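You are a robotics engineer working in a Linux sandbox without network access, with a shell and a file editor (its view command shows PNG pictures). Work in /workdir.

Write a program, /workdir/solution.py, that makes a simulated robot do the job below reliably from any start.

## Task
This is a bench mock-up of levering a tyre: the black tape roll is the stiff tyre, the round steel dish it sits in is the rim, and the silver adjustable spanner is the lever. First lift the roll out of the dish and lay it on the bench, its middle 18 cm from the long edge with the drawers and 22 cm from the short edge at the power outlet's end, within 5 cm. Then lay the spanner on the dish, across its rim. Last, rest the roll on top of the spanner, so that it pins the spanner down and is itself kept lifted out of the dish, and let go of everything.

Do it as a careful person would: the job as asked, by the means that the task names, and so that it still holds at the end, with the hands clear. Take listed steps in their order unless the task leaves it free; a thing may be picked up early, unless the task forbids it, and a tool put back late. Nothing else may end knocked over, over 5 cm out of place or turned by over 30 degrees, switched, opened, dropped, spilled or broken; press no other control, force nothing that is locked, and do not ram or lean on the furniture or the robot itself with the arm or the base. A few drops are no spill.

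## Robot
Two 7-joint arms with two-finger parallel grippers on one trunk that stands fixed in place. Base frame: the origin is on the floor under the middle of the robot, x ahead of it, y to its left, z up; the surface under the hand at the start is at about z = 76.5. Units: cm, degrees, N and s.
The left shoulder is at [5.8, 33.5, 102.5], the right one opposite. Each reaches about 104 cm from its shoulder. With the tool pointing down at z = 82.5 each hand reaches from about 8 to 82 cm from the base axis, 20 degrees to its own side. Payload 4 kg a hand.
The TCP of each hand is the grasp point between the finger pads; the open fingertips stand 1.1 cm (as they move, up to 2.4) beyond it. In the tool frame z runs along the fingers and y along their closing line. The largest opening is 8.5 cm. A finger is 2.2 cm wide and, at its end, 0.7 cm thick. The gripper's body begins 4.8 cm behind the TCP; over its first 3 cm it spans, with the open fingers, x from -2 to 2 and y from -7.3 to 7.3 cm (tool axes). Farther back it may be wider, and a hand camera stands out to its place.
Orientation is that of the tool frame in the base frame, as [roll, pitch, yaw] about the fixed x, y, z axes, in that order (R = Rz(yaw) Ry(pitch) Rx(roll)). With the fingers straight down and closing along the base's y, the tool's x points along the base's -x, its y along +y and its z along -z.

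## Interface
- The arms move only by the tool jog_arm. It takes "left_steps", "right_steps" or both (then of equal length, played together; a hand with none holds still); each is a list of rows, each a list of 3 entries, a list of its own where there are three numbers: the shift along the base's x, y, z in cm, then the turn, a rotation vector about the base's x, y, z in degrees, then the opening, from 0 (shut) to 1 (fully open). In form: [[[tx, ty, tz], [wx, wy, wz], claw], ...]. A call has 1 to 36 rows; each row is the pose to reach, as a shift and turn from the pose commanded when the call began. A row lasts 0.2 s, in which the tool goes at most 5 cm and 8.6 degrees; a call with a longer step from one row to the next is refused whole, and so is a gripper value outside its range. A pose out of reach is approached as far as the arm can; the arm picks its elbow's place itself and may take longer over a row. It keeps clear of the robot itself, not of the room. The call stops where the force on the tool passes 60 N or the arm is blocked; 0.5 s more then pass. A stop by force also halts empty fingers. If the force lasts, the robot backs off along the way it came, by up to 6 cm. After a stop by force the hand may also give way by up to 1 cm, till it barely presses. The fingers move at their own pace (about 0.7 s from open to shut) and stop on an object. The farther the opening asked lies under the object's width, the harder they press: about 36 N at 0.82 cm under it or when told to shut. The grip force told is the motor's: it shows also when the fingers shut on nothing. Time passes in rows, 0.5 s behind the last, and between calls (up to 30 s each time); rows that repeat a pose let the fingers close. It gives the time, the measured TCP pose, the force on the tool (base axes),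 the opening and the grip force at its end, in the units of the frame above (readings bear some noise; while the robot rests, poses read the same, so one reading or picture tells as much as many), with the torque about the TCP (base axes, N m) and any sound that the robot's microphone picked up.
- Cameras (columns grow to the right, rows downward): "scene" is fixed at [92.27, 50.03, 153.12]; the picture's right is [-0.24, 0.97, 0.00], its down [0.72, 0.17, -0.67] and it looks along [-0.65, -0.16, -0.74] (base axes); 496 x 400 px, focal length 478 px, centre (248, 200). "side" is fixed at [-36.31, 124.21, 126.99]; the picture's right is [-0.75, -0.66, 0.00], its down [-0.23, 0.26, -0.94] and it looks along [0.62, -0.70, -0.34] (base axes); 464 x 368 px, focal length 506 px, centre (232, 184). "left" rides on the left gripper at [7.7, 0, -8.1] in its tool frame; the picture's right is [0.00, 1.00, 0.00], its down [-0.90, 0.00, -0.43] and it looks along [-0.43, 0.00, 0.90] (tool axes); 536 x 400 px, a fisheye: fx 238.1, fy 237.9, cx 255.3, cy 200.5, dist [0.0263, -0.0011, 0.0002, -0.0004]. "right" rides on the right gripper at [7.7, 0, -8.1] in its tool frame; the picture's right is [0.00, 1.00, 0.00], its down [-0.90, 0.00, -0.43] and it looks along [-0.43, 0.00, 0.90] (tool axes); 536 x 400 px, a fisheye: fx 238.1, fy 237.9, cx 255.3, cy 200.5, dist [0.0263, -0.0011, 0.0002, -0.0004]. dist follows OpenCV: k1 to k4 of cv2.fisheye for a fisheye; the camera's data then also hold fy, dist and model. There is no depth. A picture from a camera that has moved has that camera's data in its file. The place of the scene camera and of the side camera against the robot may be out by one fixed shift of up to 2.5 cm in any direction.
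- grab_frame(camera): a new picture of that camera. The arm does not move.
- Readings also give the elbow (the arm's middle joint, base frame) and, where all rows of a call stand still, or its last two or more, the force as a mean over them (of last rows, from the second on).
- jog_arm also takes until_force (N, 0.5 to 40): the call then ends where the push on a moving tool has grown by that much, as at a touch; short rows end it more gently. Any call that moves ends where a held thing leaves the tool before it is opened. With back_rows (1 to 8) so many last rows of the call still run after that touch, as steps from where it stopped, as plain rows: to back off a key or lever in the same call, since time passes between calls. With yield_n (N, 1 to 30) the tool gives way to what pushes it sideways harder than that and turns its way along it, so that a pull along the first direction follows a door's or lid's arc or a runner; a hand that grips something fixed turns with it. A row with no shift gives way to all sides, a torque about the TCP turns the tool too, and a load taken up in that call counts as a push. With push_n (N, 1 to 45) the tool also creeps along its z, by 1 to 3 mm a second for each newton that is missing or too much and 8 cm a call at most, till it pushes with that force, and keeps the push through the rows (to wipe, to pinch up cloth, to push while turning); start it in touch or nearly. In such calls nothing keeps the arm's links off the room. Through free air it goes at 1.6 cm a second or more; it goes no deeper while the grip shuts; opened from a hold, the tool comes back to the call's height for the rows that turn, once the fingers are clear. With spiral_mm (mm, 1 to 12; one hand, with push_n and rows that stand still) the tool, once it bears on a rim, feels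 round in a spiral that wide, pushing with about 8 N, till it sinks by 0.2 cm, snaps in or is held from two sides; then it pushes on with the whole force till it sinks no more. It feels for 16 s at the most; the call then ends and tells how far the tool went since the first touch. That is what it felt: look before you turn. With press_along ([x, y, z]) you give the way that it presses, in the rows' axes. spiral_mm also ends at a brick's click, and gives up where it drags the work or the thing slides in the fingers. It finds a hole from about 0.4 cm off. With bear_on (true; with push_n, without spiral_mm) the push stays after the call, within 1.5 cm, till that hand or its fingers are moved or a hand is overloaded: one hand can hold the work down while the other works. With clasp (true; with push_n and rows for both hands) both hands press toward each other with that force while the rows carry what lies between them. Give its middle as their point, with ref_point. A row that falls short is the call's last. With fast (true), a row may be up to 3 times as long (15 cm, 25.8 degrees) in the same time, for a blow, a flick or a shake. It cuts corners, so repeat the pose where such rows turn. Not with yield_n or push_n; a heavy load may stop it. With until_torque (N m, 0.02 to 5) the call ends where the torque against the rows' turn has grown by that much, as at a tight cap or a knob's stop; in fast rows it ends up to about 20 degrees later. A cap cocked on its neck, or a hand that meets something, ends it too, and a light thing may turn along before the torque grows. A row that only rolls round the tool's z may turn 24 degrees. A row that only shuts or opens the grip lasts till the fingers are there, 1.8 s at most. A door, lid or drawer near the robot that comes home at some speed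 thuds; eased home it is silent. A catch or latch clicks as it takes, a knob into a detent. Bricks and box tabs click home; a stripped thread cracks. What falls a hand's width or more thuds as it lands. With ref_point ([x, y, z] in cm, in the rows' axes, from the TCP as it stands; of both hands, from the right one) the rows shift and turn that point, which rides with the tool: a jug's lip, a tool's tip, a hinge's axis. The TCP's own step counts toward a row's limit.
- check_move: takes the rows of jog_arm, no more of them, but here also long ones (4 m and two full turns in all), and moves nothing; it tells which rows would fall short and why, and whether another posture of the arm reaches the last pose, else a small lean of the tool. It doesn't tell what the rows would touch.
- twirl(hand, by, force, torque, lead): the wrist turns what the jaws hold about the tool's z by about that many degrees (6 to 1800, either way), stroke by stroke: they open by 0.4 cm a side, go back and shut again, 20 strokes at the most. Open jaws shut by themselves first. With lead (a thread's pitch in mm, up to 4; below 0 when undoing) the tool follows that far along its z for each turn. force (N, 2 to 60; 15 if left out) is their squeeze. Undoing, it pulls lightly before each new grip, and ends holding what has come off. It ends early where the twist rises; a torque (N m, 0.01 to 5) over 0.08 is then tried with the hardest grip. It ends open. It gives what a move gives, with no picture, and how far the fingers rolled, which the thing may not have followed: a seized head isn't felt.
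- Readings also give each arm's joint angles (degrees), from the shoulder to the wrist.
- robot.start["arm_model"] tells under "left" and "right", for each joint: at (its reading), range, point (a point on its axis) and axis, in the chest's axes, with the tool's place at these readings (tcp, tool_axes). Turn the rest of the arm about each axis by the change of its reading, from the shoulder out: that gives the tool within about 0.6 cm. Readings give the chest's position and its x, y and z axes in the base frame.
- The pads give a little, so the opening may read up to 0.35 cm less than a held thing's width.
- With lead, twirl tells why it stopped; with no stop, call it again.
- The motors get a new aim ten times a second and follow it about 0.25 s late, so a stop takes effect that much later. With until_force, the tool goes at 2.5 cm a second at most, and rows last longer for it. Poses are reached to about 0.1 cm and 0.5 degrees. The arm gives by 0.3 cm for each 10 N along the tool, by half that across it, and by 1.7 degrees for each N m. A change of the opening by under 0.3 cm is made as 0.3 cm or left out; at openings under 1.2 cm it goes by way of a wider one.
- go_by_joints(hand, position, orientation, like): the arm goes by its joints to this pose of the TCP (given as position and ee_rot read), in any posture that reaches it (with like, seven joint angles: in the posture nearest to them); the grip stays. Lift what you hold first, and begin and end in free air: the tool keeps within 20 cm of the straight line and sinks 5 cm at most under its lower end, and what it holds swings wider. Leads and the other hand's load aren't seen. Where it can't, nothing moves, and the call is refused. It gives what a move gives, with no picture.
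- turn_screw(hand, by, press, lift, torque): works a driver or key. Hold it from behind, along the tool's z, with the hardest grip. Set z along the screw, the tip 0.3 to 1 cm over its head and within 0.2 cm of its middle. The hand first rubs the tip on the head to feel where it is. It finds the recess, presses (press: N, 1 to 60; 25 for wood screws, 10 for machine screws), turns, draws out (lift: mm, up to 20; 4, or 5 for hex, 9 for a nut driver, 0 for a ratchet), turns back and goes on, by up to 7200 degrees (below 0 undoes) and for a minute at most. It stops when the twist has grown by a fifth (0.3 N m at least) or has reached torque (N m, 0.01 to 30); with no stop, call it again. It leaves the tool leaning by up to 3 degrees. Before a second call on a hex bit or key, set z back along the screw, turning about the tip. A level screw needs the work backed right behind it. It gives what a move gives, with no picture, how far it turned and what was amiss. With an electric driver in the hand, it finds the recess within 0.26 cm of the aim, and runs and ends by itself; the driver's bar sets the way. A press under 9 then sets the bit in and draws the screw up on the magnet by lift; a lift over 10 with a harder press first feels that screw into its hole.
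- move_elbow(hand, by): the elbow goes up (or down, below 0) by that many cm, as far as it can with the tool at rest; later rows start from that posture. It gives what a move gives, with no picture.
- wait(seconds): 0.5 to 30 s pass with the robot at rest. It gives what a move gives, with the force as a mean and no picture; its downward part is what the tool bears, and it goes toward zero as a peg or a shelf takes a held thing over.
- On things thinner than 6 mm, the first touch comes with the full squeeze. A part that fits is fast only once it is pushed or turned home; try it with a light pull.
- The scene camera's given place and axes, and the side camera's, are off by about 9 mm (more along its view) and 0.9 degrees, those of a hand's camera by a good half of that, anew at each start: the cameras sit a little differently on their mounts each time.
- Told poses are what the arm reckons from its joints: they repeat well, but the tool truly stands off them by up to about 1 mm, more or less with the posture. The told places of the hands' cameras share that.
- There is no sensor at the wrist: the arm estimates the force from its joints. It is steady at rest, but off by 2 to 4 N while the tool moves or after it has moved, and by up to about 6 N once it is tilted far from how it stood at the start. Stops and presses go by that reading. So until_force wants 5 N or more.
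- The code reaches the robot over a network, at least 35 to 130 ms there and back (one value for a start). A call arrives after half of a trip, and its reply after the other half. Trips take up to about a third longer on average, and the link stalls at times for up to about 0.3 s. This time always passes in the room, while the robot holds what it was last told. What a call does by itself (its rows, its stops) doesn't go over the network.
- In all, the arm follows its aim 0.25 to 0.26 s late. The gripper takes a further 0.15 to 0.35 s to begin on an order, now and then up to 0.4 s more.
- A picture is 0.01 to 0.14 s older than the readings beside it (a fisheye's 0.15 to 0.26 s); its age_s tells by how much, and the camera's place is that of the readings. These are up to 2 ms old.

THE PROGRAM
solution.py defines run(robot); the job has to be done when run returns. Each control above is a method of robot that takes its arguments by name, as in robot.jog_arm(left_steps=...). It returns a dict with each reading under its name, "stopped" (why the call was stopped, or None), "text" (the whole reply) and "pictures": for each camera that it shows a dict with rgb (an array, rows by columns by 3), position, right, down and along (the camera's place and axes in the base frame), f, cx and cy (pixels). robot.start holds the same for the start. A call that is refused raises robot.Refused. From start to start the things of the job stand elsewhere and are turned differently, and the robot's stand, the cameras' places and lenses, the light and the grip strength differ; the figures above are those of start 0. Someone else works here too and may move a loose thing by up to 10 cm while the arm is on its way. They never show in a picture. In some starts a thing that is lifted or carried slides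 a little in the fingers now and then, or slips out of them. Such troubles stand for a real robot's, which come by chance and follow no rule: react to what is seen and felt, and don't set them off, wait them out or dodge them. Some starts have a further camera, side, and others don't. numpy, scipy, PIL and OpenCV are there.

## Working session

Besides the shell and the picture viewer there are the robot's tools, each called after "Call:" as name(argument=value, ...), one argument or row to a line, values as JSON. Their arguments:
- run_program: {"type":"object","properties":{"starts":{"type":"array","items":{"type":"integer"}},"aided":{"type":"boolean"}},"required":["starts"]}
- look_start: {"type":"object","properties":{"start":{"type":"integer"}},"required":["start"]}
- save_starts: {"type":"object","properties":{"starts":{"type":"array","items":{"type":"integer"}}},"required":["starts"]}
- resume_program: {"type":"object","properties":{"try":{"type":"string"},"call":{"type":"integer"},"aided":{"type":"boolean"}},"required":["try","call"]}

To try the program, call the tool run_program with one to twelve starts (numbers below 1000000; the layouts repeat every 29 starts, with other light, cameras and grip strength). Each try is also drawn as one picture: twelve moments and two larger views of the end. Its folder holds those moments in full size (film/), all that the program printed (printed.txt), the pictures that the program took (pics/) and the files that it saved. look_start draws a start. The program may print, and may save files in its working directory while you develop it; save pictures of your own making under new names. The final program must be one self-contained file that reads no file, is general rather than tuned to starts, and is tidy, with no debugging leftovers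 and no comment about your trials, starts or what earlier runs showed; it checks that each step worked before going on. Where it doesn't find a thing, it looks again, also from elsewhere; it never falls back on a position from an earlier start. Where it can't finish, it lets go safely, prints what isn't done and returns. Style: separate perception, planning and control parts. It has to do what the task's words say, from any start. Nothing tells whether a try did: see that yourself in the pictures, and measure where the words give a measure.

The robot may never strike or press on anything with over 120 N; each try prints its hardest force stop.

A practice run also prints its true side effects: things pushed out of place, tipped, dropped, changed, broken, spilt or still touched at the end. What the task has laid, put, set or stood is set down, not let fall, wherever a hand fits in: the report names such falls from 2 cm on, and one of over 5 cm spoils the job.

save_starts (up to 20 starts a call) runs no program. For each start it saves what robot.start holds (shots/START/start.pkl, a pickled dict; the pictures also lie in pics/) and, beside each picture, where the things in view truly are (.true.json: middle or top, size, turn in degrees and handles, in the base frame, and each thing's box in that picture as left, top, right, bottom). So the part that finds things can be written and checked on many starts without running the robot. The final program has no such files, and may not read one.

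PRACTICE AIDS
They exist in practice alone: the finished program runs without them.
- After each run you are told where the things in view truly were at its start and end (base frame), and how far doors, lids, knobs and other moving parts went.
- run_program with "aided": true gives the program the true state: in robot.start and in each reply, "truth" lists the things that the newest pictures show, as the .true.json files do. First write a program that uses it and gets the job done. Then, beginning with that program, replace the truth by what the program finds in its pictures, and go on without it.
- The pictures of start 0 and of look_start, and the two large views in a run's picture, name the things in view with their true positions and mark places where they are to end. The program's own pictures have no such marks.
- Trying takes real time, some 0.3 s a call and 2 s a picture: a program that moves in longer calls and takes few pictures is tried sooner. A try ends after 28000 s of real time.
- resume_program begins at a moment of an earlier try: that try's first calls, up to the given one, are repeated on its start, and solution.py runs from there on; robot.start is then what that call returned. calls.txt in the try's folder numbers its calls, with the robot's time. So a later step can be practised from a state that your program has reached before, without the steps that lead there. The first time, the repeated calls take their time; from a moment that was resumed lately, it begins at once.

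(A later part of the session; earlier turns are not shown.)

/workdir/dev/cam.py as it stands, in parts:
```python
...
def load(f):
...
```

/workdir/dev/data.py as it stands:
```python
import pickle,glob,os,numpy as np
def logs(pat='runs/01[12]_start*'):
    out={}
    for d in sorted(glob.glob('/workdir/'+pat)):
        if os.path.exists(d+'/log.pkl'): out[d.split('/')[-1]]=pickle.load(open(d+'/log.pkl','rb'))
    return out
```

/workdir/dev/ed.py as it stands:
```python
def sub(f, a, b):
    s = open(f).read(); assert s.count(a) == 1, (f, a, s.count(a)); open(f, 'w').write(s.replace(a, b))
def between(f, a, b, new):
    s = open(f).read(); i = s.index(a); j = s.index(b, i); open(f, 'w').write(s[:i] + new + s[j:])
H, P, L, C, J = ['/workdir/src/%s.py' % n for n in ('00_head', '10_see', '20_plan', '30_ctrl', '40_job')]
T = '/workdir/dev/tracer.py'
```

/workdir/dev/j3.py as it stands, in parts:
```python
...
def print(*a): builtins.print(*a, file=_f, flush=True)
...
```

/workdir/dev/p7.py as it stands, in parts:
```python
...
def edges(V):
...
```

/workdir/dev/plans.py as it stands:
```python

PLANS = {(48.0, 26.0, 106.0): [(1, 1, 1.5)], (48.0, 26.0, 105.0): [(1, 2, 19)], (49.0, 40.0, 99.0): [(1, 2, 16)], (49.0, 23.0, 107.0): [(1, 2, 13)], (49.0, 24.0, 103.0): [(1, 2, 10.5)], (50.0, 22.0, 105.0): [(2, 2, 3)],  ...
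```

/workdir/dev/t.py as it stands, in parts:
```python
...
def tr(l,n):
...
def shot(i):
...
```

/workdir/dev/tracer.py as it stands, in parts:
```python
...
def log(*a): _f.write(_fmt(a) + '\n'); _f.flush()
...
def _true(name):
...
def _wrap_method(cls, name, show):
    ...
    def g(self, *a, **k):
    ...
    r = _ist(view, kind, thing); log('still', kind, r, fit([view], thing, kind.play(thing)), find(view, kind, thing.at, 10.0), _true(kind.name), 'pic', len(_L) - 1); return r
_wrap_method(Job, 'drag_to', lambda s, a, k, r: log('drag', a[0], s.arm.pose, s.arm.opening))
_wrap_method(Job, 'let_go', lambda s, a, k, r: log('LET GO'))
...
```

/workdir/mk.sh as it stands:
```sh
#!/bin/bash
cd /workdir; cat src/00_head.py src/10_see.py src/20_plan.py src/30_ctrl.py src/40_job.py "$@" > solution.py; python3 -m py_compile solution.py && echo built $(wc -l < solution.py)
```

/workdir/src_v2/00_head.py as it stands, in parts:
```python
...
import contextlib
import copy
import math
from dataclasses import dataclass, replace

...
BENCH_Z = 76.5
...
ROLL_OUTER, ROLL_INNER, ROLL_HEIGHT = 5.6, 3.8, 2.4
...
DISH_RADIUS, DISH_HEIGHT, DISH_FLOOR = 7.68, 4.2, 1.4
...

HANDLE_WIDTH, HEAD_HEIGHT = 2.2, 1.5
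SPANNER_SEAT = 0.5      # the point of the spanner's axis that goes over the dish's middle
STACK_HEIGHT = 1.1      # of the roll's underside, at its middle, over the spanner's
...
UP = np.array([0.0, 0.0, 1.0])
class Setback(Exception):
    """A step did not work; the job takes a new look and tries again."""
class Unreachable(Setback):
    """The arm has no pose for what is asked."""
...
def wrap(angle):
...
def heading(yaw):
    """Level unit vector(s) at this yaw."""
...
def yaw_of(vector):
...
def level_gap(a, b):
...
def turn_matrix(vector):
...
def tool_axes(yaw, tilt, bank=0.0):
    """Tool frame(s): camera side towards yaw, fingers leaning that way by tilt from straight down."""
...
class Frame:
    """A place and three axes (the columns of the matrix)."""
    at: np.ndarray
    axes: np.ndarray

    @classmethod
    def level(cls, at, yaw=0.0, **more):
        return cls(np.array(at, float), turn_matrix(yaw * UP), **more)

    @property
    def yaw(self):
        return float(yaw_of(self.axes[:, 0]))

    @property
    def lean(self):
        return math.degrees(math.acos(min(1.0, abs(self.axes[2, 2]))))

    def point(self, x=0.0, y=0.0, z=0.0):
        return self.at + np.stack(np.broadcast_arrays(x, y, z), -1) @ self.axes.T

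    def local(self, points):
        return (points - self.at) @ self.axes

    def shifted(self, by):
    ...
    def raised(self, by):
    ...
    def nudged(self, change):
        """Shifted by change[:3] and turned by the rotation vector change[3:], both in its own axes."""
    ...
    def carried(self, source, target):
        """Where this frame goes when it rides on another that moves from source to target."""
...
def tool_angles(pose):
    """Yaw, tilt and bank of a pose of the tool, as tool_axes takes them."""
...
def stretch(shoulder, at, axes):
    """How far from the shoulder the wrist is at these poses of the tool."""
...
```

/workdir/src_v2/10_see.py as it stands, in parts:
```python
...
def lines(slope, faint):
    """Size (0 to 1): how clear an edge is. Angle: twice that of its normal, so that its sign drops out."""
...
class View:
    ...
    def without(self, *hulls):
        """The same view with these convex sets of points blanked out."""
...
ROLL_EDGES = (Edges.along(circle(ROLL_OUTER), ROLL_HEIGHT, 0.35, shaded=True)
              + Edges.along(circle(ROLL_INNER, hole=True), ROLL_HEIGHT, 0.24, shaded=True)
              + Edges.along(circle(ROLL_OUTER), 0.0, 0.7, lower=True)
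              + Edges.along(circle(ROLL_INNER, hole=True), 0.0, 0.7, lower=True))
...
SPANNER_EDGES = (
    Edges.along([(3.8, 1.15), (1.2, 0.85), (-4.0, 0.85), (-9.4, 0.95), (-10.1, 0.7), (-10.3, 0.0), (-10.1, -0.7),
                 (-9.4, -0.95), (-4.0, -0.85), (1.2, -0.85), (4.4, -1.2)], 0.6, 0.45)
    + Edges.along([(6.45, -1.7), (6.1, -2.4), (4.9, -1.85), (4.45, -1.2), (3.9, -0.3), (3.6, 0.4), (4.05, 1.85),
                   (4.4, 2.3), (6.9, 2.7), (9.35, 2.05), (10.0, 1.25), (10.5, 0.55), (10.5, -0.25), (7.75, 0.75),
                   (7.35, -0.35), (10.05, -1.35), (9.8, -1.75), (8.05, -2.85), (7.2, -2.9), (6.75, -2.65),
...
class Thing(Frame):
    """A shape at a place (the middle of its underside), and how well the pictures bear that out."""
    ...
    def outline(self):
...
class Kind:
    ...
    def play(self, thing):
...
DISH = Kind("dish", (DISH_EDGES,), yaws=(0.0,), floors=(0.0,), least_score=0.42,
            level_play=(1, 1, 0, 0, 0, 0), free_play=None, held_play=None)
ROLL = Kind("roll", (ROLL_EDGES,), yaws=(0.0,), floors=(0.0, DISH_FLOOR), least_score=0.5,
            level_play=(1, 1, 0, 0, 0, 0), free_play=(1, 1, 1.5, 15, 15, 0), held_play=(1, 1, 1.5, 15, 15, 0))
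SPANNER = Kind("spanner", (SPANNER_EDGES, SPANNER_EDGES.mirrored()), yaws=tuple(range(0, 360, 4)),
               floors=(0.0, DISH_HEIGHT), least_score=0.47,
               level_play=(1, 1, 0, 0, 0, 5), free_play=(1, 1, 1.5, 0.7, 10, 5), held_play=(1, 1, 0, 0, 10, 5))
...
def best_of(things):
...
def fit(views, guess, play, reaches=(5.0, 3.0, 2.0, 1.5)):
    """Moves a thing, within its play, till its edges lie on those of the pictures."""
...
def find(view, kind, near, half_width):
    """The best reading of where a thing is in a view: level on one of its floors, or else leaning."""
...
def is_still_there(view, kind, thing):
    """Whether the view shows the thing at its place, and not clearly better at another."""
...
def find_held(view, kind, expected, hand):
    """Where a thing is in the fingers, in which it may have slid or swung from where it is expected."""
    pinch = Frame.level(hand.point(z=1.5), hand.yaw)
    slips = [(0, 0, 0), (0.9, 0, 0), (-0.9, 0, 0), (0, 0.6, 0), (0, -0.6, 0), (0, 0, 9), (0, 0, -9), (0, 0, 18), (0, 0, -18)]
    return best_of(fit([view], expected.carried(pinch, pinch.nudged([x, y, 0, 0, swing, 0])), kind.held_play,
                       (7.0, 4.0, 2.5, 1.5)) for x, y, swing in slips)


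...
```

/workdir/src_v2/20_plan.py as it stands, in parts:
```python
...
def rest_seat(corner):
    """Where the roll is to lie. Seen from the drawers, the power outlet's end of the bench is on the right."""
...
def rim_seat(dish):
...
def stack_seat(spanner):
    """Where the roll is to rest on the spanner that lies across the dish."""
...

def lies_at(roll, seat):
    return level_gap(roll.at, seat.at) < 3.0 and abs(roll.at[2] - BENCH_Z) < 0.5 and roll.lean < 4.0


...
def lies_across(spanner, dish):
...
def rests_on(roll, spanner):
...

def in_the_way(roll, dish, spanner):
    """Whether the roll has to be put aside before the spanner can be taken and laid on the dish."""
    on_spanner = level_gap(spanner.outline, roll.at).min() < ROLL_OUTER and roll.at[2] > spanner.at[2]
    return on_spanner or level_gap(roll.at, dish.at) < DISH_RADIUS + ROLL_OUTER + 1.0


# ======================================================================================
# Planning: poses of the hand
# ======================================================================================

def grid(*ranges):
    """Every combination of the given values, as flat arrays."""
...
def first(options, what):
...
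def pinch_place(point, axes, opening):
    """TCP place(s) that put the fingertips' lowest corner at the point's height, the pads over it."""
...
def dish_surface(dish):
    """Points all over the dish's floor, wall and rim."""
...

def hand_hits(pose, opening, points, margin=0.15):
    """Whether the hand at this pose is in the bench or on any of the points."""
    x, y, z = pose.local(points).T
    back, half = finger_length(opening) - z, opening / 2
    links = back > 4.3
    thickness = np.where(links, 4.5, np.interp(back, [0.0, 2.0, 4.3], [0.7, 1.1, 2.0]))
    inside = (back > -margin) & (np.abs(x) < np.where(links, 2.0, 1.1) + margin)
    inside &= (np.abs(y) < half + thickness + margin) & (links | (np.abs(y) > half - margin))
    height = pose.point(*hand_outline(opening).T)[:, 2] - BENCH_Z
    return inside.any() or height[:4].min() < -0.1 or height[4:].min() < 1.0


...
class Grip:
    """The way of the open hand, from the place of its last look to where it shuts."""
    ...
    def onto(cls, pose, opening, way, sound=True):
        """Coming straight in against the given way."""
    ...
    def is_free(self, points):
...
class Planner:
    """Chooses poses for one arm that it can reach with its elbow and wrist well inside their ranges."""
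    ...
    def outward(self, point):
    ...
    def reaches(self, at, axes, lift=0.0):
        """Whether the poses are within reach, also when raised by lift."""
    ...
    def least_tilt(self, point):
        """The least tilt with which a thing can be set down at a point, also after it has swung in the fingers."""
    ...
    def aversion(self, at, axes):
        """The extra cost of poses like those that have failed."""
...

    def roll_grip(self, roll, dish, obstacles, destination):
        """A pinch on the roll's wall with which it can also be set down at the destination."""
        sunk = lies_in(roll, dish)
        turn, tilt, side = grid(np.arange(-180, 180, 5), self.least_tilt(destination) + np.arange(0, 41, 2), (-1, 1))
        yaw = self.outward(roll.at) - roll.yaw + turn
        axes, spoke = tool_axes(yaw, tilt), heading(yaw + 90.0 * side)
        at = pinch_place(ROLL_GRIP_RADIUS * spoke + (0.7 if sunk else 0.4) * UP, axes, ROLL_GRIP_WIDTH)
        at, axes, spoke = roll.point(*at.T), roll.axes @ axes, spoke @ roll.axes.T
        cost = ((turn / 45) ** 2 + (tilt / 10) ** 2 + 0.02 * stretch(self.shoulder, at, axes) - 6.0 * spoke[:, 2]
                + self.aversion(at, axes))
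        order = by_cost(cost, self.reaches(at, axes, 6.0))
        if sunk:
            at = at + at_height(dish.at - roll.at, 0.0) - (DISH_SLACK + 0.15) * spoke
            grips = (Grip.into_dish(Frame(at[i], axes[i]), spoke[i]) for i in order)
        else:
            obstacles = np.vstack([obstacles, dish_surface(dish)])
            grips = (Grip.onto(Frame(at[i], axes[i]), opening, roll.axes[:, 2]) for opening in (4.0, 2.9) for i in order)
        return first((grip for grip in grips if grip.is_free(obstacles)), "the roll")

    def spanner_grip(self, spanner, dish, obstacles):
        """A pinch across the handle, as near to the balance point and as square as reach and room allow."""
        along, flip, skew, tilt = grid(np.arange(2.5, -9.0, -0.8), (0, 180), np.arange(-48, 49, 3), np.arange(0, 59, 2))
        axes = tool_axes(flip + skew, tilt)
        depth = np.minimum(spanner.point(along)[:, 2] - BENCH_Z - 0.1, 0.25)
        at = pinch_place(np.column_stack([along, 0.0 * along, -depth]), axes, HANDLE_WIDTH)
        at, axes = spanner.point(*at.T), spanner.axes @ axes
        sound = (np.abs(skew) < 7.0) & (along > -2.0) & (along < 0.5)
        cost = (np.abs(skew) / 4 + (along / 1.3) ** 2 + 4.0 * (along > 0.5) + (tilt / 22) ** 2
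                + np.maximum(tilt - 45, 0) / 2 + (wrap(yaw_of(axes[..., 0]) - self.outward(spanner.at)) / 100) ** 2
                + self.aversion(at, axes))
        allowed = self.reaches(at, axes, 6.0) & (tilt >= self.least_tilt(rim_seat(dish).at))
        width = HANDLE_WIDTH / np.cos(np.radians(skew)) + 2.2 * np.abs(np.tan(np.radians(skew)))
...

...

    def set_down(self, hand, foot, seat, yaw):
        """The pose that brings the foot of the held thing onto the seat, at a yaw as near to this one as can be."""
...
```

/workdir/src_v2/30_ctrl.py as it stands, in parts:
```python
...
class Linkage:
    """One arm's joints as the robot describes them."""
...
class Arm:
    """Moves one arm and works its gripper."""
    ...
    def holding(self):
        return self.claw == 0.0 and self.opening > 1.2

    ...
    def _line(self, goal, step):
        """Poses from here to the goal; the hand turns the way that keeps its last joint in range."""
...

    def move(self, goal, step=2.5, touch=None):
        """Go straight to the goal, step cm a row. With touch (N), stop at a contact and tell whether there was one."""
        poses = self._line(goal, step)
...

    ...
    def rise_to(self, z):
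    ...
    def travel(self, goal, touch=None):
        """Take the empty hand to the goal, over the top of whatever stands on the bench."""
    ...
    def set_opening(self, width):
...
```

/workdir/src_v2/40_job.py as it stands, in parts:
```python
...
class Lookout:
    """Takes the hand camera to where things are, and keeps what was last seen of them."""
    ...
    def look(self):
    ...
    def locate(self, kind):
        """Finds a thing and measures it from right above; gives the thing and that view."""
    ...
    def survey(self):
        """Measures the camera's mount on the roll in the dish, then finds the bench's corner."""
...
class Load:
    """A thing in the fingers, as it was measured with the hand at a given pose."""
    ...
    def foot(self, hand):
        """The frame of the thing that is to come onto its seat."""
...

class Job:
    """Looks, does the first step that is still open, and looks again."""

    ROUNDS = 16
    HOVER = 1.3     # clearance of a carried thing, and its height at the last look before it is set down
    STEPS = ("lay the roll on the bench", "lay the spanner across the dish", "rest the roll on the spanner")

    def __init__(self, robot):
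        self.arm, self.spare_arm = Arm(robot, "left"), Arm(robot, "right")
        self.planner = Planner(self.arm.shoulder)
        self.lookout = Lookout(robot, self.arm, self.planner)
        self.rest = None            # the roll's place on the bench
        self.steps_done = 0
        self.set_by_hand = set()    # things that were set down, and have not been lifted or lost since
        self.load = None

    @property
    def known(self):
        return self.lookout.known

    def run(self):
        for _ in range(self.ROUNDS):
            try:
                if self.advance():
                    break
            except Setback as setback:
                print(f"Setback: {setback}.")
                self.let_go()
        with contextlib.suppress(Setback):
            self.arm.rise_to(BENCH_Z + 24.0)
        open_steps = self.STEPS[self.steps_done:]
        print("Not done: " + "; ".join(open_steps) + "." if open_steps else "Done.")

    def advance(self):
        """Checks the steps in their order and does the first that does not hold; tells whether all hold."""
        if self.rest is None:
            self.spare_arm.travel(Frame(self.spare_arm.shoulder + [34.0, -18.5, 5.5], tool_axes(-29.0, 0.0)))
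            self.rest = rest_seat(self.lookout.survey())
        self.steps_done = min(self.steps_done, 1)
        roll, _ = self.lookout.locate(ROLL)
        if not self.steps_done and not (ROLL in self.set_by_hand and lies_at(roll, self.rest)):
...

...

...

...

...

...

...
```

View /workdir/v/a.png

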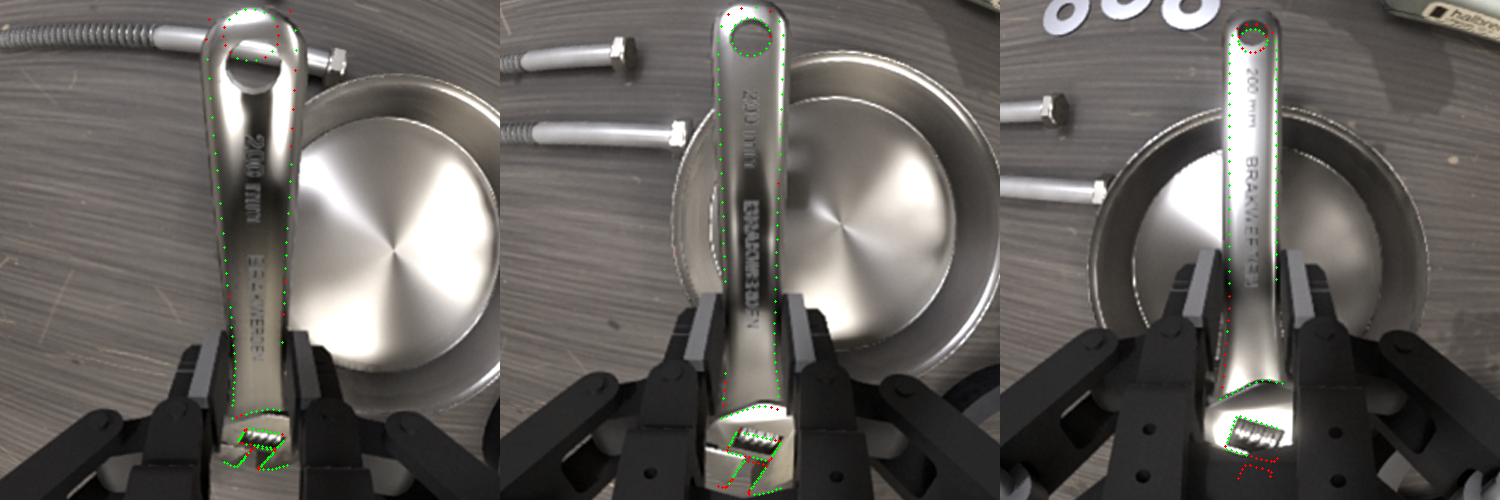

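```bash
cd /workdir/dev; cat > e_a.py <<'E'
from ed import *
sub(H, "HANDLE_WIDTH, HEAD_HEIGHT = 2.2, 1.5\n", "HANDLE_WIDTH, HEAD_WIDTH = 2.2, 5.7\nHEAD_MIDDLE = 7.3       # along the spanner's axis, from its middle\n")
sub(P, """    @property
    def lowest(self):""", """    @property
    def radius(self):
        return level_gap(self.edges.points, 0.0).max()

    @property
    def lowest(self):""")
between(P, "    slips = [(0, 0, 0)", "    return best_of(fit([view], expected.carried", """    slips = [(0.9, 0, 0), (-0.9, 0, 0), (0, 0.6, 0), (0, -0.6, 0)] + [(0, 0, swing) for swing in range(-36, 37, 9)]
""")

# ---- planning
sub(L, '''def in_the_way(roll, dish, spanner):''', '''def room_around(points, round_things):
    """The least level gap between any of the round things and a set of points, or each of several sets."""
    return np.min([level_gap(points, thing.at).min(-1) - thing.radius for thing in round_things], axis=0)


def blocks_dish(spanner, dish, shift):
    """Whether the dish would touch the spanner if it slid by this shift."""
    return room_around(spanner.outline, [dish.shifted(t * shift) for t in np.linspace(0.0, 1.0, 6)]) < 0.3


def in_the_way(roll, dish, spanner):''')
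sub(L, '''def hand_hits(pose''', '''def slid(points, pivot, shift, turn):
    """The points after each of several level moves: a turn about the pivot, and a shift."""
    return (points - pivot) @ turn_matrix(np.outer(turn, UP)).transpose(0, 2, 1) + (pivot + shift)[:, None]


def slides_clear(thing, pivot, shift, turn, round_things):
    """For each of several level moves of a thing, whether it keeps clear of the round things, or at least no nearer."""
    points = thing.outline[::4]
    needed = min(room_around(points, round_things) - 0.15, 1.0)
    return np.all([room_around(slid(points, pivot, t * shift, t * turn), round_things) > needed
                   for t in (0.25, 0.5, 0.75, 1.0)], axis=0)


def hand_hits(pose''')
between(L, "    def roll_grip(", "        sunk = lies_in", '''    def roll_grip(self, roll, dish, spanner, destination):
        """A pinch on the roll's wall with which it can also be set down at the destination."""
        obstacles = spanner.outline if spanner else np.empty((0, 3))
''')
between(L, "    def spanner_grip(", "    def set_down(", '''    def spanner_grip(self, spanner, dish, roll):
        """A pinch across the spanner, as near to the balance point and as square as reach and room allow."""
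        stations, skews = np.r_[HEAD_MIDDLE, 2.5:-9.0:-0.8], np.arange(-48.0, 49.0, 3.0)
        along, skew, flip, tilt = grid(stations, skews, (0, 180), np.arange(0, 59, 2))
        axes = tool_axes(flip + skew, tilt)
        depth = np.minimum(spanner.point(along)[:, 2] - BENCH_Z - 0.1, 0.25)
        at = pinch_place(np.column_stack([along, 0.0 * along, -depth]), axes, HANDLE_WIDTH)
        at, axes = spanner.point(*at.T), spanner.axes @ axes
        sound = (np.abs(skew) < 7.0) & (along > -2.0) & (along < 0.5)
        cost = (np.abs(skew) / 4 + np.maximum(np.abs(skew) - 27, 0) + (along / 1.3) ** 2 + 4.0 * (along > 0.5)
                + (tilt / 22) ** 2 + np.maximum(tilt - 45, 0) / 2
                + (wrap(yaw_of(axes[..., 0]) - self.outward(spanner.at)) / 100) ** 2 + self.aversion(at, axes))
        # the shutting fingers turn the spanner till it lies square between them
        can_turn = np.ravel([slides_clear(spanner, spanner.point(station), np.zeros((len(skews), 3)), skews, (dish, roll))
                             for station in stations])
        allowed = (self.reaches(at, axes, 6.0) & (tilt >= self.least_tilt(rim_seat(dish).at))
                   & (np.repeat(can_turn, len(at) // len(can_turn)) | (spanner.at[2] > BENCH_Z + 1.0)))
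        width = np.where(along == HEAD_MIDDLE, HEAD_WIDTH + 0.5,
                         (HANDLE_WIDTH + 2.2 * np.abs(np.sin(np.radians(skew)))) / np.cos(np.radians(skew)))
        obstacles = np.vstack([roll.outline, dish_surface(dish), spanner.outline + 0.3 * spanner.axes[:, 2]])
        grips = (Grip.onto(Frame(at[i], axes[i]), width[i] + room, spanner.axes[:, 2], sound=sound[i])
                 for i in by_cost(cost, allowed) for room in (1.7, 0.9))
        return first((grip for grip in grips if grip.is_free(obstacles)), "the spanner")

    def better_lie(self, hand, spanner, dish, roll, corner):
        """The pose to which the hand drags the pinched spanner, so that there is reach and room for a sound grip."""
        pinch, on_bench = Frame.level(hand.point(z=2.0)), spanner.at[2] < BENCH_Z + 1.0
        length, way, turn = grid(np.arange(0.0, 10.0 if on_bench else 1.0, 1.5), range(0, 360, 15), range(-40, 41, 4))
        shift, ends = length[:, None] * heading(way), spanner.point(np.array([-10.0, 0.0, 10.0]))
        moved = slid(ends, pinch.at, shift, turn)
        middle = moved[:, 1:2]
        square = tool_axes(spanner.yaw + turn[:, None] + [0.0, 180.0], 24.0)
        too_far = np.maximum(stretch(self.shoulder, middle + 2.6 * UP, square).min(-1) - self.FAR + 1.0, 0.0)
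        cramped = np.maximum(7.0 - room_around(middle, (dish, roll)), 0.0)
        cost = level_gap(moved, ends).max(-1) / 3.0 + too_far + 2.0 * cramped
        allowed = self.reaches(slid(hand.at, pinch.at, shift, turn)[:, 0], turn_matrix(np.outer(turn, UP)) @ hand.axes)
        allowed &= corner.local(middle[:, 0])[:, 1] > min(corner.local(spanner.at)[1] - 0.1, 8.0)
        allowed &= slides_clear(spanner, pinch.at, shift, turn, (dish, roll)) | (not on_bench)
        return next((hand.carried(pinch, Frame.level(pinch.at + shift[i], turn[i])) for i in by_cost(cost, allowed)), hand)

    def tow(self, dish, shift):
        """The way of shut fingertips that slide the dish by this shift, by the inside of its wall."""
        way = heading(yaw_of(shift))
        points = dish.point(z=DISH_FLOOR + 0.5) + np.array([3.0 * way, shift + 5.2 * way, shift + 3.5 * way])
        for tilt in range(0, 37, 3):
            axes = tool_axes(self.outward(dish.at), tilt)
            places = pinch_place(points, axes, 0.0)
            if self.reaches(places, axes, 5.0).all():
                return [Frame(place, axes) for place in places]
        raise Unreachable("there is no way to reach into the dish")

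''')

# ---- control
sub(C, '''    def move(self, goal, step=2.5, touch=None):''', '''    def last_pose_before(self, goal, forbidden):
        """How far the hand gets on its straight way to the goal without taking a forbidden pose."""
        return [self.pose, *itertools.takewhile(lambda pose: not forbidden(pose), self._line(goal, 0.5))][-1]

    def move(self, goal, step=2.5, touch=None):''')
sub(H, "import copy\n", "import copy\nimport itertools\n")

# ---- job
s = open(J).read()
i = s.index("class Job:")
s = s[:i] + '''class Job:
    """Looks, does the first step that is still open, and looks again."""

    ROUNDS = 20
    HOVER = 1.3     # clearance of a carried thing, and its height at the last look before it is set down
    STEPS = ("lay the roll on the bench", "lay the spanner across the dish", "rest the roll on the spanner")

    def __init__(self, robot):
        self.arm, self.spare_arm = Arm(robot, "left"), Arm(robot, "right")
        self.planner = Planner(self.arm.shoulder)
        self.lookout = Lookout(robot, self.arm, self.planner)
        self.corner = None          # of the bench
        self.steps_done = 0
        self.set_by_hand = set()    # things that were set down, and have not been lifted or lost since
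        self.first_lay = {}         # where each thing lay when it was first lifted
        self.shove = np.zeros(3)    # how far this work has shifted the dish
        self.jostled = False        # whether it may have done so since the last look at the dish
        self.load = None

    @property
    def known(self):
        return self.lookout.known

    def run(self):
        for _ in range(self.ROUNDS):
            try:
                if self.advance():
                    break
            except Setback as setback:
                print(f"Setback: {setback}.")
                self.let_go()
        with contextlib.suppress(Setback):
            self.arm.rise_to(BENCH_Z + 24.0)
        open_steps = self.STEPS[self.steps_done:]
        print("Not done: " + "; ".join(open_steps) + "." if open_steps else "Done.")

    def advance(self):
        """Checks the steps in their order and does the first that does not hold; tells whether all hold."""
        if self.corner is None:
            self.spare_arm.travel(Frame(self.spare_arm.shoulder + [34.0, -18.5, 5.5], tool_axes(-29.0, 0.0)))
            self.corner = self.lookout.survey()
        self.steps_done = min(self.steps_done, 1)
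        roll, rest = self.lookout.locate(ROLL)[0], rest_seat(self.corner)
        if not self.steps_done and not (ROLL in self.set_by_hand and lies_at(roll, rest)):
            self.locate_dish()
            self.transfer(ROLL, rest)
            return False
        self.steps_done = 1
        spanner, _ = self.lookout.locate(SPANNER)
        if not (SPANNER in self.set_by_hand and lies_across(spanner, self.known[DISH])):
            dish = self.locate_dish()
            if in_the_way(roll, dish, spanner):
                self.transfer(ROLL, rest)
            elif np.linalg.norm(self.shove) < 4.0:
                self.transfer(SPANNER, rim_seat(dish), DISH)
            elif blocks_dish(spanner, dish, -self.shove):
                self.transfer(SPANNER, self.first_lay.get(SPANNER, spanner), along_seat=True)
            else:
                self.tow_dish(-self.shove)
            return False
        self.steps_done = 2
        if not (ROLL in self.set_by_hand and rests_on(roll, spanner)):
            self.transfer(ROLL, stack_seat(spanner), SPANNER, along_seat=True)
            return False
        self.steps_done = 3
        return True

    def locate_dish(self):
        before, dish = self.known[DISH], self.lookout.locate(DISH)[0]
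        if self.jostled:
            self.shove, self.jostled = self.shove + dish.at - before.at, False
        return dish

    def tow_dish(self, shift):
        path = self.planner.tow(self.known[DISH], shift)
        self.arm.travel(path[0].raised(6.0))
        self.arm.set_opening(0.0)
        self.jostled = True
        for pose in path:
            if self.arm.move(pose, step=0.4, touch=12.0):
                raise Setback("the dish does not slide")
        self.known[DISH], self.shove = self.known[DISH].shifted(shift), self.shove + shift
        self.release(0.0)

    def transfer(self, kind, seat, support=None, along_seat=False):
        """Picks a thing up and sets it on a seat, which the support, if there is one, provides.

        The hand comes to the seat pointing away from the shoulder, or else along the seat's own axis.
        """
        yaw = self.planner.outward(seat.at)
        if along_seat:
            yaw += wrap(2.0 * (seat.yaw - yaw)) / 2.0
        thing = self.pick(kind, seat)
        self.set_by_hand.discard(kind)
        self.first_lay.setdefault(kind, thing)
        height = max(other.highest for key, other in self.known.items() if key is not kind) + self.HOVER
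        lifted = self.arm.pose.raised(max(height - thing.lowest, 2.0))
        self.load = Load(kind, thing, self.arm.pose, lifted)
        self.carry_to(lifted, step=0.8)
        if support:     # a load that has sagged on the way would shove the dish: look again just before it
            over = self.level_over(seat, yaw, height)
            self.carry_to(self.arm.last_pose_before(over, self.load_nears_dish), step=1.5)
        over = self.level_over(seat, yaw, height)
        self.carry_to(over, step=1.5)
        self.carry_to(over.raised(seat.at[2] + self.HOVER - height), step=1.0)
        view = self.measure_load().without(*self.load.thing.hulls)
        if support and not is_still_there(view, support, self.known[support]):
            raise Setback(f"the {support.name} is no longer where it was")
        self.lower(self.planner.set_down(self.arm.pose, self.load.foot(self.arm.pose), seat, self.arm.pose.yaw))
        self.release(max(self.arm.opening, HANDLE_WIDTH) + 1.8)
        self.set_by_hand.add(kind)

    def pick(self, kind, seat):
        """Shuts the fingers on a thing in a grip that can carry it, and gives the thing."""
        for _ in range(8):
            thing, from_above = self.lookout.locate(kind)
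            grip = self.plan_grip(kind, seat)
            self.arm.set_opening(grip.opening)
            if self.arm.travel(grip.path[0], touch=12.0):
                raise Setback(f"the hand met something above the {kind.name}")
            close = self.lookout.look()
            if not is_still_there(close, kind, thing):
                continue
            self.known[kind] = seen = fit([from_above, close], thing, kind.play(thing))
            self.shut_on(kind, [pose.carried(thing, seen) for pose in grip.path[1:]])
            if not self.arm.holding:
                self.planner.shunned.append(grip.path[-1])
            elif not grip.sound:
                self.improve_lie()
            elif is_still_there(self.lookout.look(), kind, seen):
                return seen
            self.release(grip.opening)
        raise Setback(f"the {kind.name} does not come to lie so that it can be taken")

    def plan_grip(self, kind, seat):
        dish, roll, spanner = (self.known.get(key) for key in (DISH, ROLL, SPANNER))
        if kind is ROLL:
            return self.planner.roll_grip(roll, dish, spanner, seat.at)
        return self.planner.spanner_grip(spanner, dish, roll)

    def shut_on(self, kind, path):
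        for pose in path:
            step = min(0.5, np.linalg.norm(pose.at - self.arm.pose.at) / 4.0)
            if self.arm.move(pose, max(step, 0.1), touch=10.0) and np.linalg.norm(self.arm.pose.at - path[-1].at) > 0.4:
                self.planner.shunned.append(path[-1])
                raise Setback(f"the fingers met something on their way to the {kind.name}")
        self.arm.set_opening(0.0)

    def improve_lie(self):
        """Drags the pinched spanner, with its weight just off the bench, to where it can be taken properly."""
        hand, spanner = self.arm.pose, find(self.lookout.look(), SPANNER, self.known[SPANNER].at, 10.0)
        if spanner.score > 0.7 * SPANNER.least_score:
            pose = self.planner.better_lie(hand, spanner, self.known[DISH], self.known[ROLL], self.corner)
            for goal, step in ((hand.raised(0.5), 0.15), (pose.raised(0.5), 0.5), (pose, 0.15)):
                self.arm.move(goal, step, touch=12.0)
            self.known[SPANNER] = spanner.carried(hand, self.arm.pose)

    def carry_to(self, pose, step):
        if np.linalg.norm(pose.at - self.arm.pose.at) > 0.3:
            self.arm.move(pose, step)
        if not self.arm.holding:
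            raise Setback("the fingers lost what they held")

    def measure_load(self):
        """Finds out how the thing now sits in the fingers; gives the view."""
        view, hand = self.lookout.look(), self.arm.pose
        seen = find_held(view, self.load.kind, self.load.at(hand), hand)
        in_doubt = seen.score < 0.7 * self.load.kind.least_score
        self.jostled |= in_doubt or seen.lowest < self.load.at(hand).lowest - 0.8 * self.HOVER
        if in_doubt:
            self.arm.rise_to(hand.at[2] + 4.0)
            raise Setback(f"the {self.load.kind.name} does not sit in the fingers as it should")
        self.load = replace(self.load, thing=seen, hand=hand)
        return view

    def level_over(self, seat, yaw, height):
        """Measures the load and lifts what sags of it to this height; gives the pose that holds it over the seat."""
        self.measure_load()
        self.carry_to(self.arm.pose.raised(max(height - self.load.thing.lowest, 0.0)), step=0.8)
        down = self.planner.set_down(self.arm.pose, self.load.foot(self.arm.pose), seat, yaw)
        return down.raised(height - seat.at[2])

    def load_nears_dish(self, hand):
        return room_around(self.load.at(hand).outline, [self.known[DISH]]) < 0.7

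    def lower(self, down):
        """Lowers the load till it is felt to stand, which has to be at about the expected pose."""
        self.carry_to(down.raised(0.9), step=0.4)
        for force in (5.0, 7.0):
            if not self.arm.move(down.raised(-1.3), step=0.12, touch=force):
                raise Setback(f"the {self.load.kind.name} met nothing to rest on")
            early = self.arm.pose.at[2] - down.at[2]
            if early < 0.4:
                break
        if early > 0.8:
            raise Setback(f"the {self.load.kind.name} met something above its place")

    def release(self, opening):
        """Opens shut fingers this far and lifts the hand off."""
        if self.load:
            self.known[self.load.kind], self.load = self.load.at(self.arm.pose), None
        if self.arm.claw == 0.0:
            self.arm.set_opening(opening)
        self.arm.rise_to(min(self.arm.pose.at[2] + 5.0, BENCH_Z + 13.0))

    def let_go(self):
        """After a setback: puts a held thing back, or else down where it is, and frees the hand."""
        if self.load and self.arm.holding:
            with contextlib.suppress(Setback):
                back = self.load.taken_from
                self.arm.rise_to(back.at[2])
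                self.carry_to(back.raised(max(self.arm.pose.at[2] - back.at[2], 0.0)), step=1.5)
        if self.load and self.arm.holding:
            with contextlib.suppress(Setback):
                drop = self.load.at(self.arm.pose).lowest - BENCH_Z
                self.arm.move(self.arm.pose.raised(-drop - 0.8), step=0.2, touch=6.0)
        self.jostled |= self.load is not None and not self.arm.holding
        with contextlib.suppress(Setback):
            self.release(self.arm.opening + 1.2 if self.arm.holding else 0.0)


def run(robot):
    Job(robot).run()
'''
open(J, 'w').write(s)
sub(T, "_wrap_method(Job, 'drag_to', lambda s, a, k, r: log('drag', a[0], s.arm.pose, s.arm.opening))", "_wrap_method(Job, 'improve_lie', lambda s, a, k, r: log('drag', s.known[SPANNER], s.arm.pose, s.arm.opening))\n_wrap_method(Planner, 'better_lie', lambda s, a, k, r: log('lie', a[0], a[1], _true('spanner'), '->', r))\n_wrap_method(Job, 'tow_dish', lambda s, a, k, r: log('tow', a[0], s.arm.pose))\n_wrap_method(Job, 'locate_dish', lambda s, a, k, r: log('shove', s.shove))")
E
python3 e_a.py; cd ..; ./mk.sh; grep -n "HEAD_HEIGHT" src/*
```

```text
built 1281
```

```bash
cd /workdir/dev; cat > e_b.py <<'E'
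from ed import *
sub(C, "self.opening > 1.2", "self.opening > 0.3")
between(L, "def room_around(", "def in_the_way(", "")
sub(L, "def lies_at(", '''def on_bench(thing):
    return abs(thing.at[2] - BENCH_Z) < 0.5 and thing.lean < 4.0


def lies_at(''')
sub(L, "< 3.0 and abs(roll.at[2] - BENCH_Z) < 0.5 and roll.lean < 4.0", "< 3.0 and on_bench(roll)")
sub(L, '''    return on_spanner or level_gap(roll.at, dish.at) < DISH_RADIUS + ROLL_OUTER + 1.0
''', '''    return on_spanner or level_gap(roll.at, dish.at) < DISH_RADIUS + ROLL_OUTER + 1.0


def blocks_dish(spanner, dish, shift):
    """Whether the spanner has to be put aside before the dish can slide by this shift."""
    return not (on_bench(spanner) and slides_clear(spanner, spanner.at, -shift[None], np.zeros(1), [dish])[0])
''')
sub(L, "def slid(points", '''def room_around(points, round_things):
    """The least level gap between any of the round things and a set of points, or each of several sets."""
    return np.min([level_gap(points, thing.at).min(-1) - thing.radius for thing in round_things], axis=0)


def slid(points''')
sub(L, '''    """For each of several level moves of a thing, whether it keeps clear of the round things, or at least no nearer."""
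    points = thing.outline[::4]
    needed = min(room_around(points, round_things) - 0.15, 1.0)
''', '''    """For each of several level moves of a thing, whether it keeps clear of the round things, or at least no nearer."""
    points = thing.outline[::4]
    needed = min(room_around(points, round_things) - 0.15, 1.0) if on_bench(thing) else -np.inf
''')
sub(L, "def spanner_grip(self, spanner, dish, roll):", "def spanner_grip(self, spanner, dish, roll, destination):")
sub(L, '''        allowed = (self.reaches(at, axes, 6.0) & (tilt >= self.least_tilt(rim_seat(dish).at))
                   & (np.repeat(can_turn, len(at) // len(can_turn)) | (spanner.at[2] > BENCH_Z + 1.0)))
''', '''        allowed = np.repeat(can_turn, len(at) // len(can_turn)) & self.reaches(at, axes, 6.0)
        allowed &= ~sound | (tilt >= self.least_tilt(destination))
''')
sub(L, '''        pinch, on_bench = Frame.level(hand.point(z=2.0)), spanner.at[2] < BENCH_Z + 1.0
        length, way, turn = grid(np.arange(0.0, 10.0 if on_bench else 1.0, 1.5), range(0, 360, 15), range(-40, 41, 4))
''', '''        pinch, lengths = Frame.level(hand.point(z=2.0)), np.arange(0.0, 10.0 if on_bench(spanner) else 1.0, 1.5)
        length, way, turn = grid(lengths, range(0, 360, 15), range(-40, 41, 4))
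''')
sub(L, "(dish, roll)) | (not on_bench)", "(dish, roll))")
sub(J, "spanner_grip(spanner, dish, roll)", "spanner_grip(spanner, dish, roll, seat.at)")
E
python3 e_b.py; cat > q4.py <<'E'
from t import *
import collections
from multiprocessing import Pool
def sim(pl,sp,dish,roll,corner,verbose=False):
    out=[]
    for k in range(5):
        try: g=pl.spanner_grip(sp,dish,roll,rim_seat(dish).at)
        except Setback: out.append('NONE'); break
        h=g.path[-1]; sk=wrap(2*(h.yaw-sp.yaw))/2; al=sp.local(h.point(z=2))[0]
        if g.sound: out.append('ok t%.0f'%tool_angles(h)[1]); break
        p=Frame.level(h.point(z=2)); s2=sp.carried(p,Frame.level(p.at,sk))
        q=pl.better_lie(h,s2,dish,roll,corner); s3=s2.carried(h,q)
        out.append('[a%.1f sk%.0f t%.0f -> %.1f %.0f]'%(al,sk,tool_angles(h)[1],level_gap(s3.at,s2.at),wrap(s3.yaw-s2.yaw))); sp=s3
    return out
def job(i):
    rng=np.random.default_rng(i); lines=[]; st=collections.Counter()
    s,T=shot(i); pl=Planner(Linkage(s,'left').shoulder); dish,sp=tr(T,D),tr(T,S)
    bf=Frame.level(T[B]['top'],T[B]['yaw']); corner=Frame(bf.point(70,-13),bf.axes); roll=Thing.level(rest_seat(corner).at,edges=ROLL_EDGES)
    t=time.time(); lines.append('%d %s %.1fs'%(i,sim(pl,sp,dish,roll,corner),time.time()-t))
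    for k in range(10):
        q=sp.nudged([*(heading(rng.uniform(0,360))*rng.uniform(5,10)),0,0,rng.uniform(-15,15)])
        if room_around(q.outline,[dish])<0.5 or corner.local(q.at)[1]<2: continue
        r=sim(pl,q,dish,roll,corner); st['moved',len(r),r[-1][:2]]+=1
        if len(r)>2 or r[-1][:2]!='ok': lines.append('   moved %s %.0f %s'%(q.at,q.yaw,r))
    for k in range(8):
        b=yaw_of(sp.at-dish.at)+rng.normal(0,30); y=b+90+rng.normal(0,20)+180*rng.integers(2)
        q=Thing.level(dish.at+14*heading(b),y,edges=SPANNER_EDGES); gap=rng.uniform(-1.2,1.5)
        while room_around(q.outline,[dish])>gap: q=q.shifted(-0.1*heading(b))
        r=sim(pl,q,dish,roll,corner); st['near',len(r),r[-1][:2]]+=1
        if len(r)>2 or r[-1][:2]!='ok' or k==0: lines.append('   near b%.0f y%.0f out%.0f g%.1f %s'%(b,wrap(y),pl.outward(q.at),gap,r))
    return lines,st
if __name__=='__main__':
    tot=collections.Counter()
    for l,s in Pool(4).map(job,range(29)): print('\n'.join(l)); tot+=s
    print(sorted(tot.items()))
E
nproc; time python3 q4.py
```

```text
2multiprocessing.pool.RemoteTraceback: 
"""
Traceback (most recent call last):
  File "/workdir/dev/q4.py", line 29, in job
    r=sim(pl,q,dish,roll,corner); st['near',len(r),r[-1][:2]]+=1
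  File "/workdir/dev/q4.py", line 12, in sim
    q=pl.better_lie(h,s2,dish,roll,corner); s3=s2.carried(h,q)
  File "/workdir/src/20_plan.py", line 237, in better_lie
    square = tool_axes(spanner.yaw + turn[:, None] + [0.0, 180.0], 24.0)
  File "/workdir/src/00_head.py", line 87, in tool_axes
    return Rotation.from_euler("ZYX", angles, degrees=True).as_matrix()
           ~~~~~~~~~~~~~~~~~~~^^^^^^^^^^^^^^^^^^^^^^^^^^^^^
  File "scipy/spatial/transform/_rotation.pyx", line 1428, in scipy.spatial.transform._rotation.Rotation.from_euler
  File "scipy/spatial/transform/_rotation.pyx", line 541, in scipy.spatial.transform._rotation._format_angles
ValueError: Expected `angles` to be at most 2-dimensional with width equal to number of axes specified, got (3528, 2, 3) for shape
"""

The above exception was the direct cause of the following exception:

Traceback (most recent call last):
  File "/workdir/dev/q4.py", line 34, in <module>
    for l,s in Pool(4).map(job,range(29)): print('\n'.join(l)); tot+=s
               ~~~~~~~~~~~^^^^^^^^^^^^^^^
ValueError: Expected `angles` to be at most 2-dimensional with width equal to number of axes specified, got (3528, 2, 3) for shape

real	0m5.180s
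user	0m9.060s
sys	0m0.316s
```

```bash
cd /workdir/dev; cat > e_c.py <<'E'
from ed import *
between(L, "        middle = moved[:, 1:2]", "        allowed &= slides_clear", '''        middle = moved[:, 1]
        arm_length = np.minimum(*[stretch(self.shoulder, middle + 2.6 * UP, tool_axes(spanner.yaw + turn + flip, 24.0))
                                  for flip in (0.0, 180.0)])
        cost = (level_gap(moved, ends).max(-1) / 3.0 + np.maximum(arm_length - self.FAR + 1.0, 0.0)
                + 2.0 * np.maximum(7.0 - room_around(middle[:, None], (dish, roll)), 0.0))
        allowed = self.reaches(slid(hand.at, pinch.at, shift, turn)[:, 0], turn_matrix(np.outer(turn, UP)) @ hand.axes)
        allowed &= corner.local(middle)[:, 1] > min(corner.local(spanner.at)[1] - 0.1, 8.0)
''')
E
python3 e_c.py; sed -i 's/Pool(4)/Pool(2)/' q4.py; time OMP_NUM_THREADS=1 python3 q4.py
```

```text
0 ['ok t-0'] 0.1s
   near b74 y-21 out24 g0.7 ['[a-4.5 sk0 t16 -> 6.0 0]', 'ok t-0']
1 ['ok t16'] 0.1s
   near b65 y-163 out-14 g0.9 ['ok t16']
2 ['ok t12'] 0.1s
   near b95 y8 out-22 g1.1 ['[a-5.3 sk0 t12 -> 6.0 0]', 'ok t12']
3 ['[a-0.3 sk-15 t44 -> 6.0 -16]', 'ok t22'] 0.3s
   near b23 y-73 out-20 g-0.6 ['[a-6.1 sk0 t14 -> 9.3 8]', 'ok t18']
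4 ['ok t30'] 0.1s
   near b49 y-36 out-18 g0.4 ['[a-6.1 sk0 t18 -> 6.0 0]', 'ok t20']
5 ['ok t22'] 0.1s
   near b19 y109 out-24 g-0.0 ['[a6.9 sk0 t36 -> 7.8 4]', 'ok t20']
6 ['ok t8'] 0.1s
   near b98 y-164 out-19 g1.2 ['[a-3.1 sk0 t-0 -> 4.5 0]', 'ok t4']
7 ['[a-0.3 sk-24 t40 -> 3.0 -12]', 'ok t22'] 0.3s
   near b5 y85 out-28 g0.7 ['[a7.0 sk3 t30 -> 9.2 12]', 'ok t20']
8 ['ok t12'] 0.1s
   near b70 y115 out-19 g-0.3 ['ok t12']
9 ['ok t-0'] 0.1s
   near b168 y58 out24 g0.9 ['ok t-0']
10 ['ok t14'] 0.1s
   near b74 y127 out-21 g-0.8 ['[a1.7 sk-0 t2 -> 6.0 0]', 'ok t14']
11 ['ok t12'] 0.1s
   near b94 y179 out-22 g1.2 ['[a-7.2 sk0 t6 -> 5.0 -4]', 'ok t12']
   near b27 y129 out-23 g-0.3 ['NONE']
12 ['ok t44'] 0.1s
   near b79 y156 out-18 g-0.7 ['[a7.3 sk0 t-0 -> 7.5 0]', 'ok t16']
13 ['ok t10'] 0.1s
   near b28 y-55 out-27 g0.3 ['[a-6.9 sk0 t16 -> 6.0 0]', 'ok t18']
14 ['[a0.5 sk-18 t42 -> 1.5 -16]', 'ok t22'] 0.3s
   moved [86.97  4.4  76.5 ] 57 ['NONE']
   near b79 y-12 out-23 g0.9 ['[a-5.4 sk0 t10 -> 6.0 0]', 'ok t22']
   near b72 y171 out-23 g-0.6 ['NONE']
15 ['ok t16'] 0.1s
   near b61 y-46 out-18 g-0.5 ['[a-3.7 sk0 t14 -> 6.0 0]', 'ok t16']
16 ['[a-0.3 sk9 t44 -> 6.0 16]', 'ok t22'] 0.3s
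   near b80 y-44 out-19 g1.0 ['ok t22']
17 ['ok t24'] 0.1s
   near b9 y-106 out-22 g-0.6 ['[a-5.2 sk39 t58 -> 9.4 40]', 'ok t24']
   near b77 y178 out-19 g-0.3 ['NONE']
   near b69 y163 out-20 g-0.6 ['NONE']
18 ['ok t4'] 0.1s
   near b77 y-12 out-19 g1.2 ['[a-5.4 sk0 t10 -> 6.0 0]', 'ok t4']
19 ['ok t38'] 0.1s
   near b79 y-37 out-20 g1.0 ['ok t22']
   near b-10 y91 out-27 g0.2 ['NONE']
20 ['ok t-0'] 0.1s
   near b106 y-165 out27 g0.5 ['[a-7.1 sk0 t-0 -> 6.0 0]', 'ok t-0']
21 ['ok t14'] 0.1s
   near b83 y156 out-18 g0.1 ['[a7.3 sk0 t-0 -> 6.0 0]', 'ok t14']
   near b48 y143 out-19 g-1.2 ['NONE']
22 ['ok t34'] 0.1s
   near b112 y11 out-19 g0.7 ['[a-2.9 sk0 t14 -> 6.0 0]', 'ok t16']
   near b-13 y104 out-23 g-0.1 ['NONE']
23 ['[a-0.3 sk-15 t42 -> 7.5 -12]', 'ok t24'] 0.3s
   near b89 y164 out-27 g1.1 ['[a2.4 sk0 t10 -> 4.7 4]', 'ok t20']
24 ['[a0.5 sk-24 t40 -> 1.5 -16]', 'ok t22'] 0.3s
   near b49 y-2 out-17 g1.2 ['ok t2']
25 ['ok t16'] 0.1s
   near b79 y-160 out-15 g0.9 ['[a0.1 sk-9 t2 -> 1.5 -0]', 'ok t16']
26 ['ok t8'] 0.1s
   near b128 y33 out-24 g0.5 ['[a-4.3 sk0 t34 -> 7.5 0]', 'ok t4']
27 ['ok t4'] 0.1s
   near b80 y16 out-20 g-1.1 ['[a7.3 sk0 t2 -> 6.5 -4]', 'ok t4']
28 ['[a-0.3 sk21 t42 -> 3.0 20]', 'ok t22'] 0.3s
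   near b70 y-40 out-26 g-0.3 ['[a-2.2 sk0 t10 -> 6.0 0]', 'ok t20']
   near b63 y160 out-27 g-0.8 ['NONE']
   near b-2 y-109 out-30 g0.3 ['[a-5.1 sk30 t50 -> 8.2 40]', '[a0.4 sk-12 t24 -> 1.5 0]', 'ok t22']
[(('moved', 1, 'NO'), 1), (('moved', 1, 'ok'), 177), (('moved', 2, 'ok'), 66), (('near', 1, 'NO'), 8), (('near', 1, 'ok'), 38), (('near', 2, 'ok'), 185), (('near', 3, 'ok'), 1)]
real	1m21.913s
user	2m21.207s
sys	0m13.925s
```

```bash
cd /workdir/dev; cat > e_d.py <<'E'
from ed import *
sub(J, '''        return self.planner.spanner_grip(spanner, dish, roll, seat.at)
''', '''        try:
            return self.planner.spanner_grip(spanner, dish, roll, seat.at)
        except Unreachable:
            if on_bench(spanner) and room_around(spanner.outline, [dish]) < 2.5:
                nearest = min(spanner.outline, key=lambda point: level_gap(point, dish.at))
                self.tow_dish(3.0 * heading(yaw_of(dish.at - nearest)))     # makes room for the next try
            raise
''')
E
python3 e_d.py
python3 - <<'E'
import re
s=open('q4.py').read()
s=s.replace("""        except Setback: out.append('NONE'); break
""","""        except Setback:
            if room_around(sp.outline,[dish])>2.5: out.append('NONE'); break
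            sh=3*heading(yaw_of(dish.at-min(sp.outline,key=lambda p:level_gap(p,dish.at)))); p=pl.tow(dish,sh); dish=dish.shifted(sh); out.append('tow t%.0f'%tool_angles(p[0])[1]); continue
""").replace(" or k==0","")
open('q4.py','w').write(s)
E
OMP_NUM_THREADS=1 python3 q4.py | grep -v "^[0-9]"; cat mkplan.py
```

```text
   moved [86.97  4.4  76.5 ] 57 ['tow t9', '[a0.4 sk-33 t46 -> 4.5 -24]', 'ok t24']
   near b72 y171 out-23 g-0.6 ['tow t24', '[a1.6 sk-0 t8 -> 4.5 0]', 'ok t26']
   near b77 y178 out-19 g-0.3 ['tow t27', '[a-0.1 sk-9 t12 -> 3.0 0]', 'ok t28']
   near b69 y163 out-20 g-0.6 ['tow t24', '[a2.4 sk0 t10 -> 4.5 0]', 'ok t28']
   near b-10 y91 out-27 g0.2 ['tow t9', '[a6.9 sk15 t40 -> 7.9 36]', 'ok t24']
   near b48 y143 out-19 g-1.2 ['tow t12', '[a7.3 sk0 t-0 -> 4.5 0]', 'ok t16']
   near b-13 y104 out-23 g-0.1 ['tow t3', '[a6.9 sk-0 t38 -> 8.1 28]', 'ok t22']
   near b63 y160 out-27 g-0.8 ['tow t21', '[a2.3 sk-3 t12 -> 4.5 -0]', 'ok t24']
   near b-2 y-109 out-30 g0.3 ['[a-5.1 sk30 t50 -> 8.2 40]', '[a0.4 sk-12 t24 -> 1.5 0]', 'ok t22']
[(('moved', 1, 'ok'), 177), (('moved', 2, 'ok'), 66), (('moved', 3, 'ok'), 1), (('near', 1, 'ok'), 38), (('near', 2, 'ok'), 186), (('near', 3, 'ok'), 8)]
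import sys,pickle,numpy as np
P=eval(sys.argv[1]); out={}
for s,p in P.items():
    st=pickle.load(open(f'/workdir/shots/{s}/start.pkl','rb')); out[tuple(float(x) for x in np.round(st['left_position'],0))]=p
assert len(out)==len(P)
open('/workdir/dev/plans.py','w').write('\nPLANS = %r\n'%out)
```

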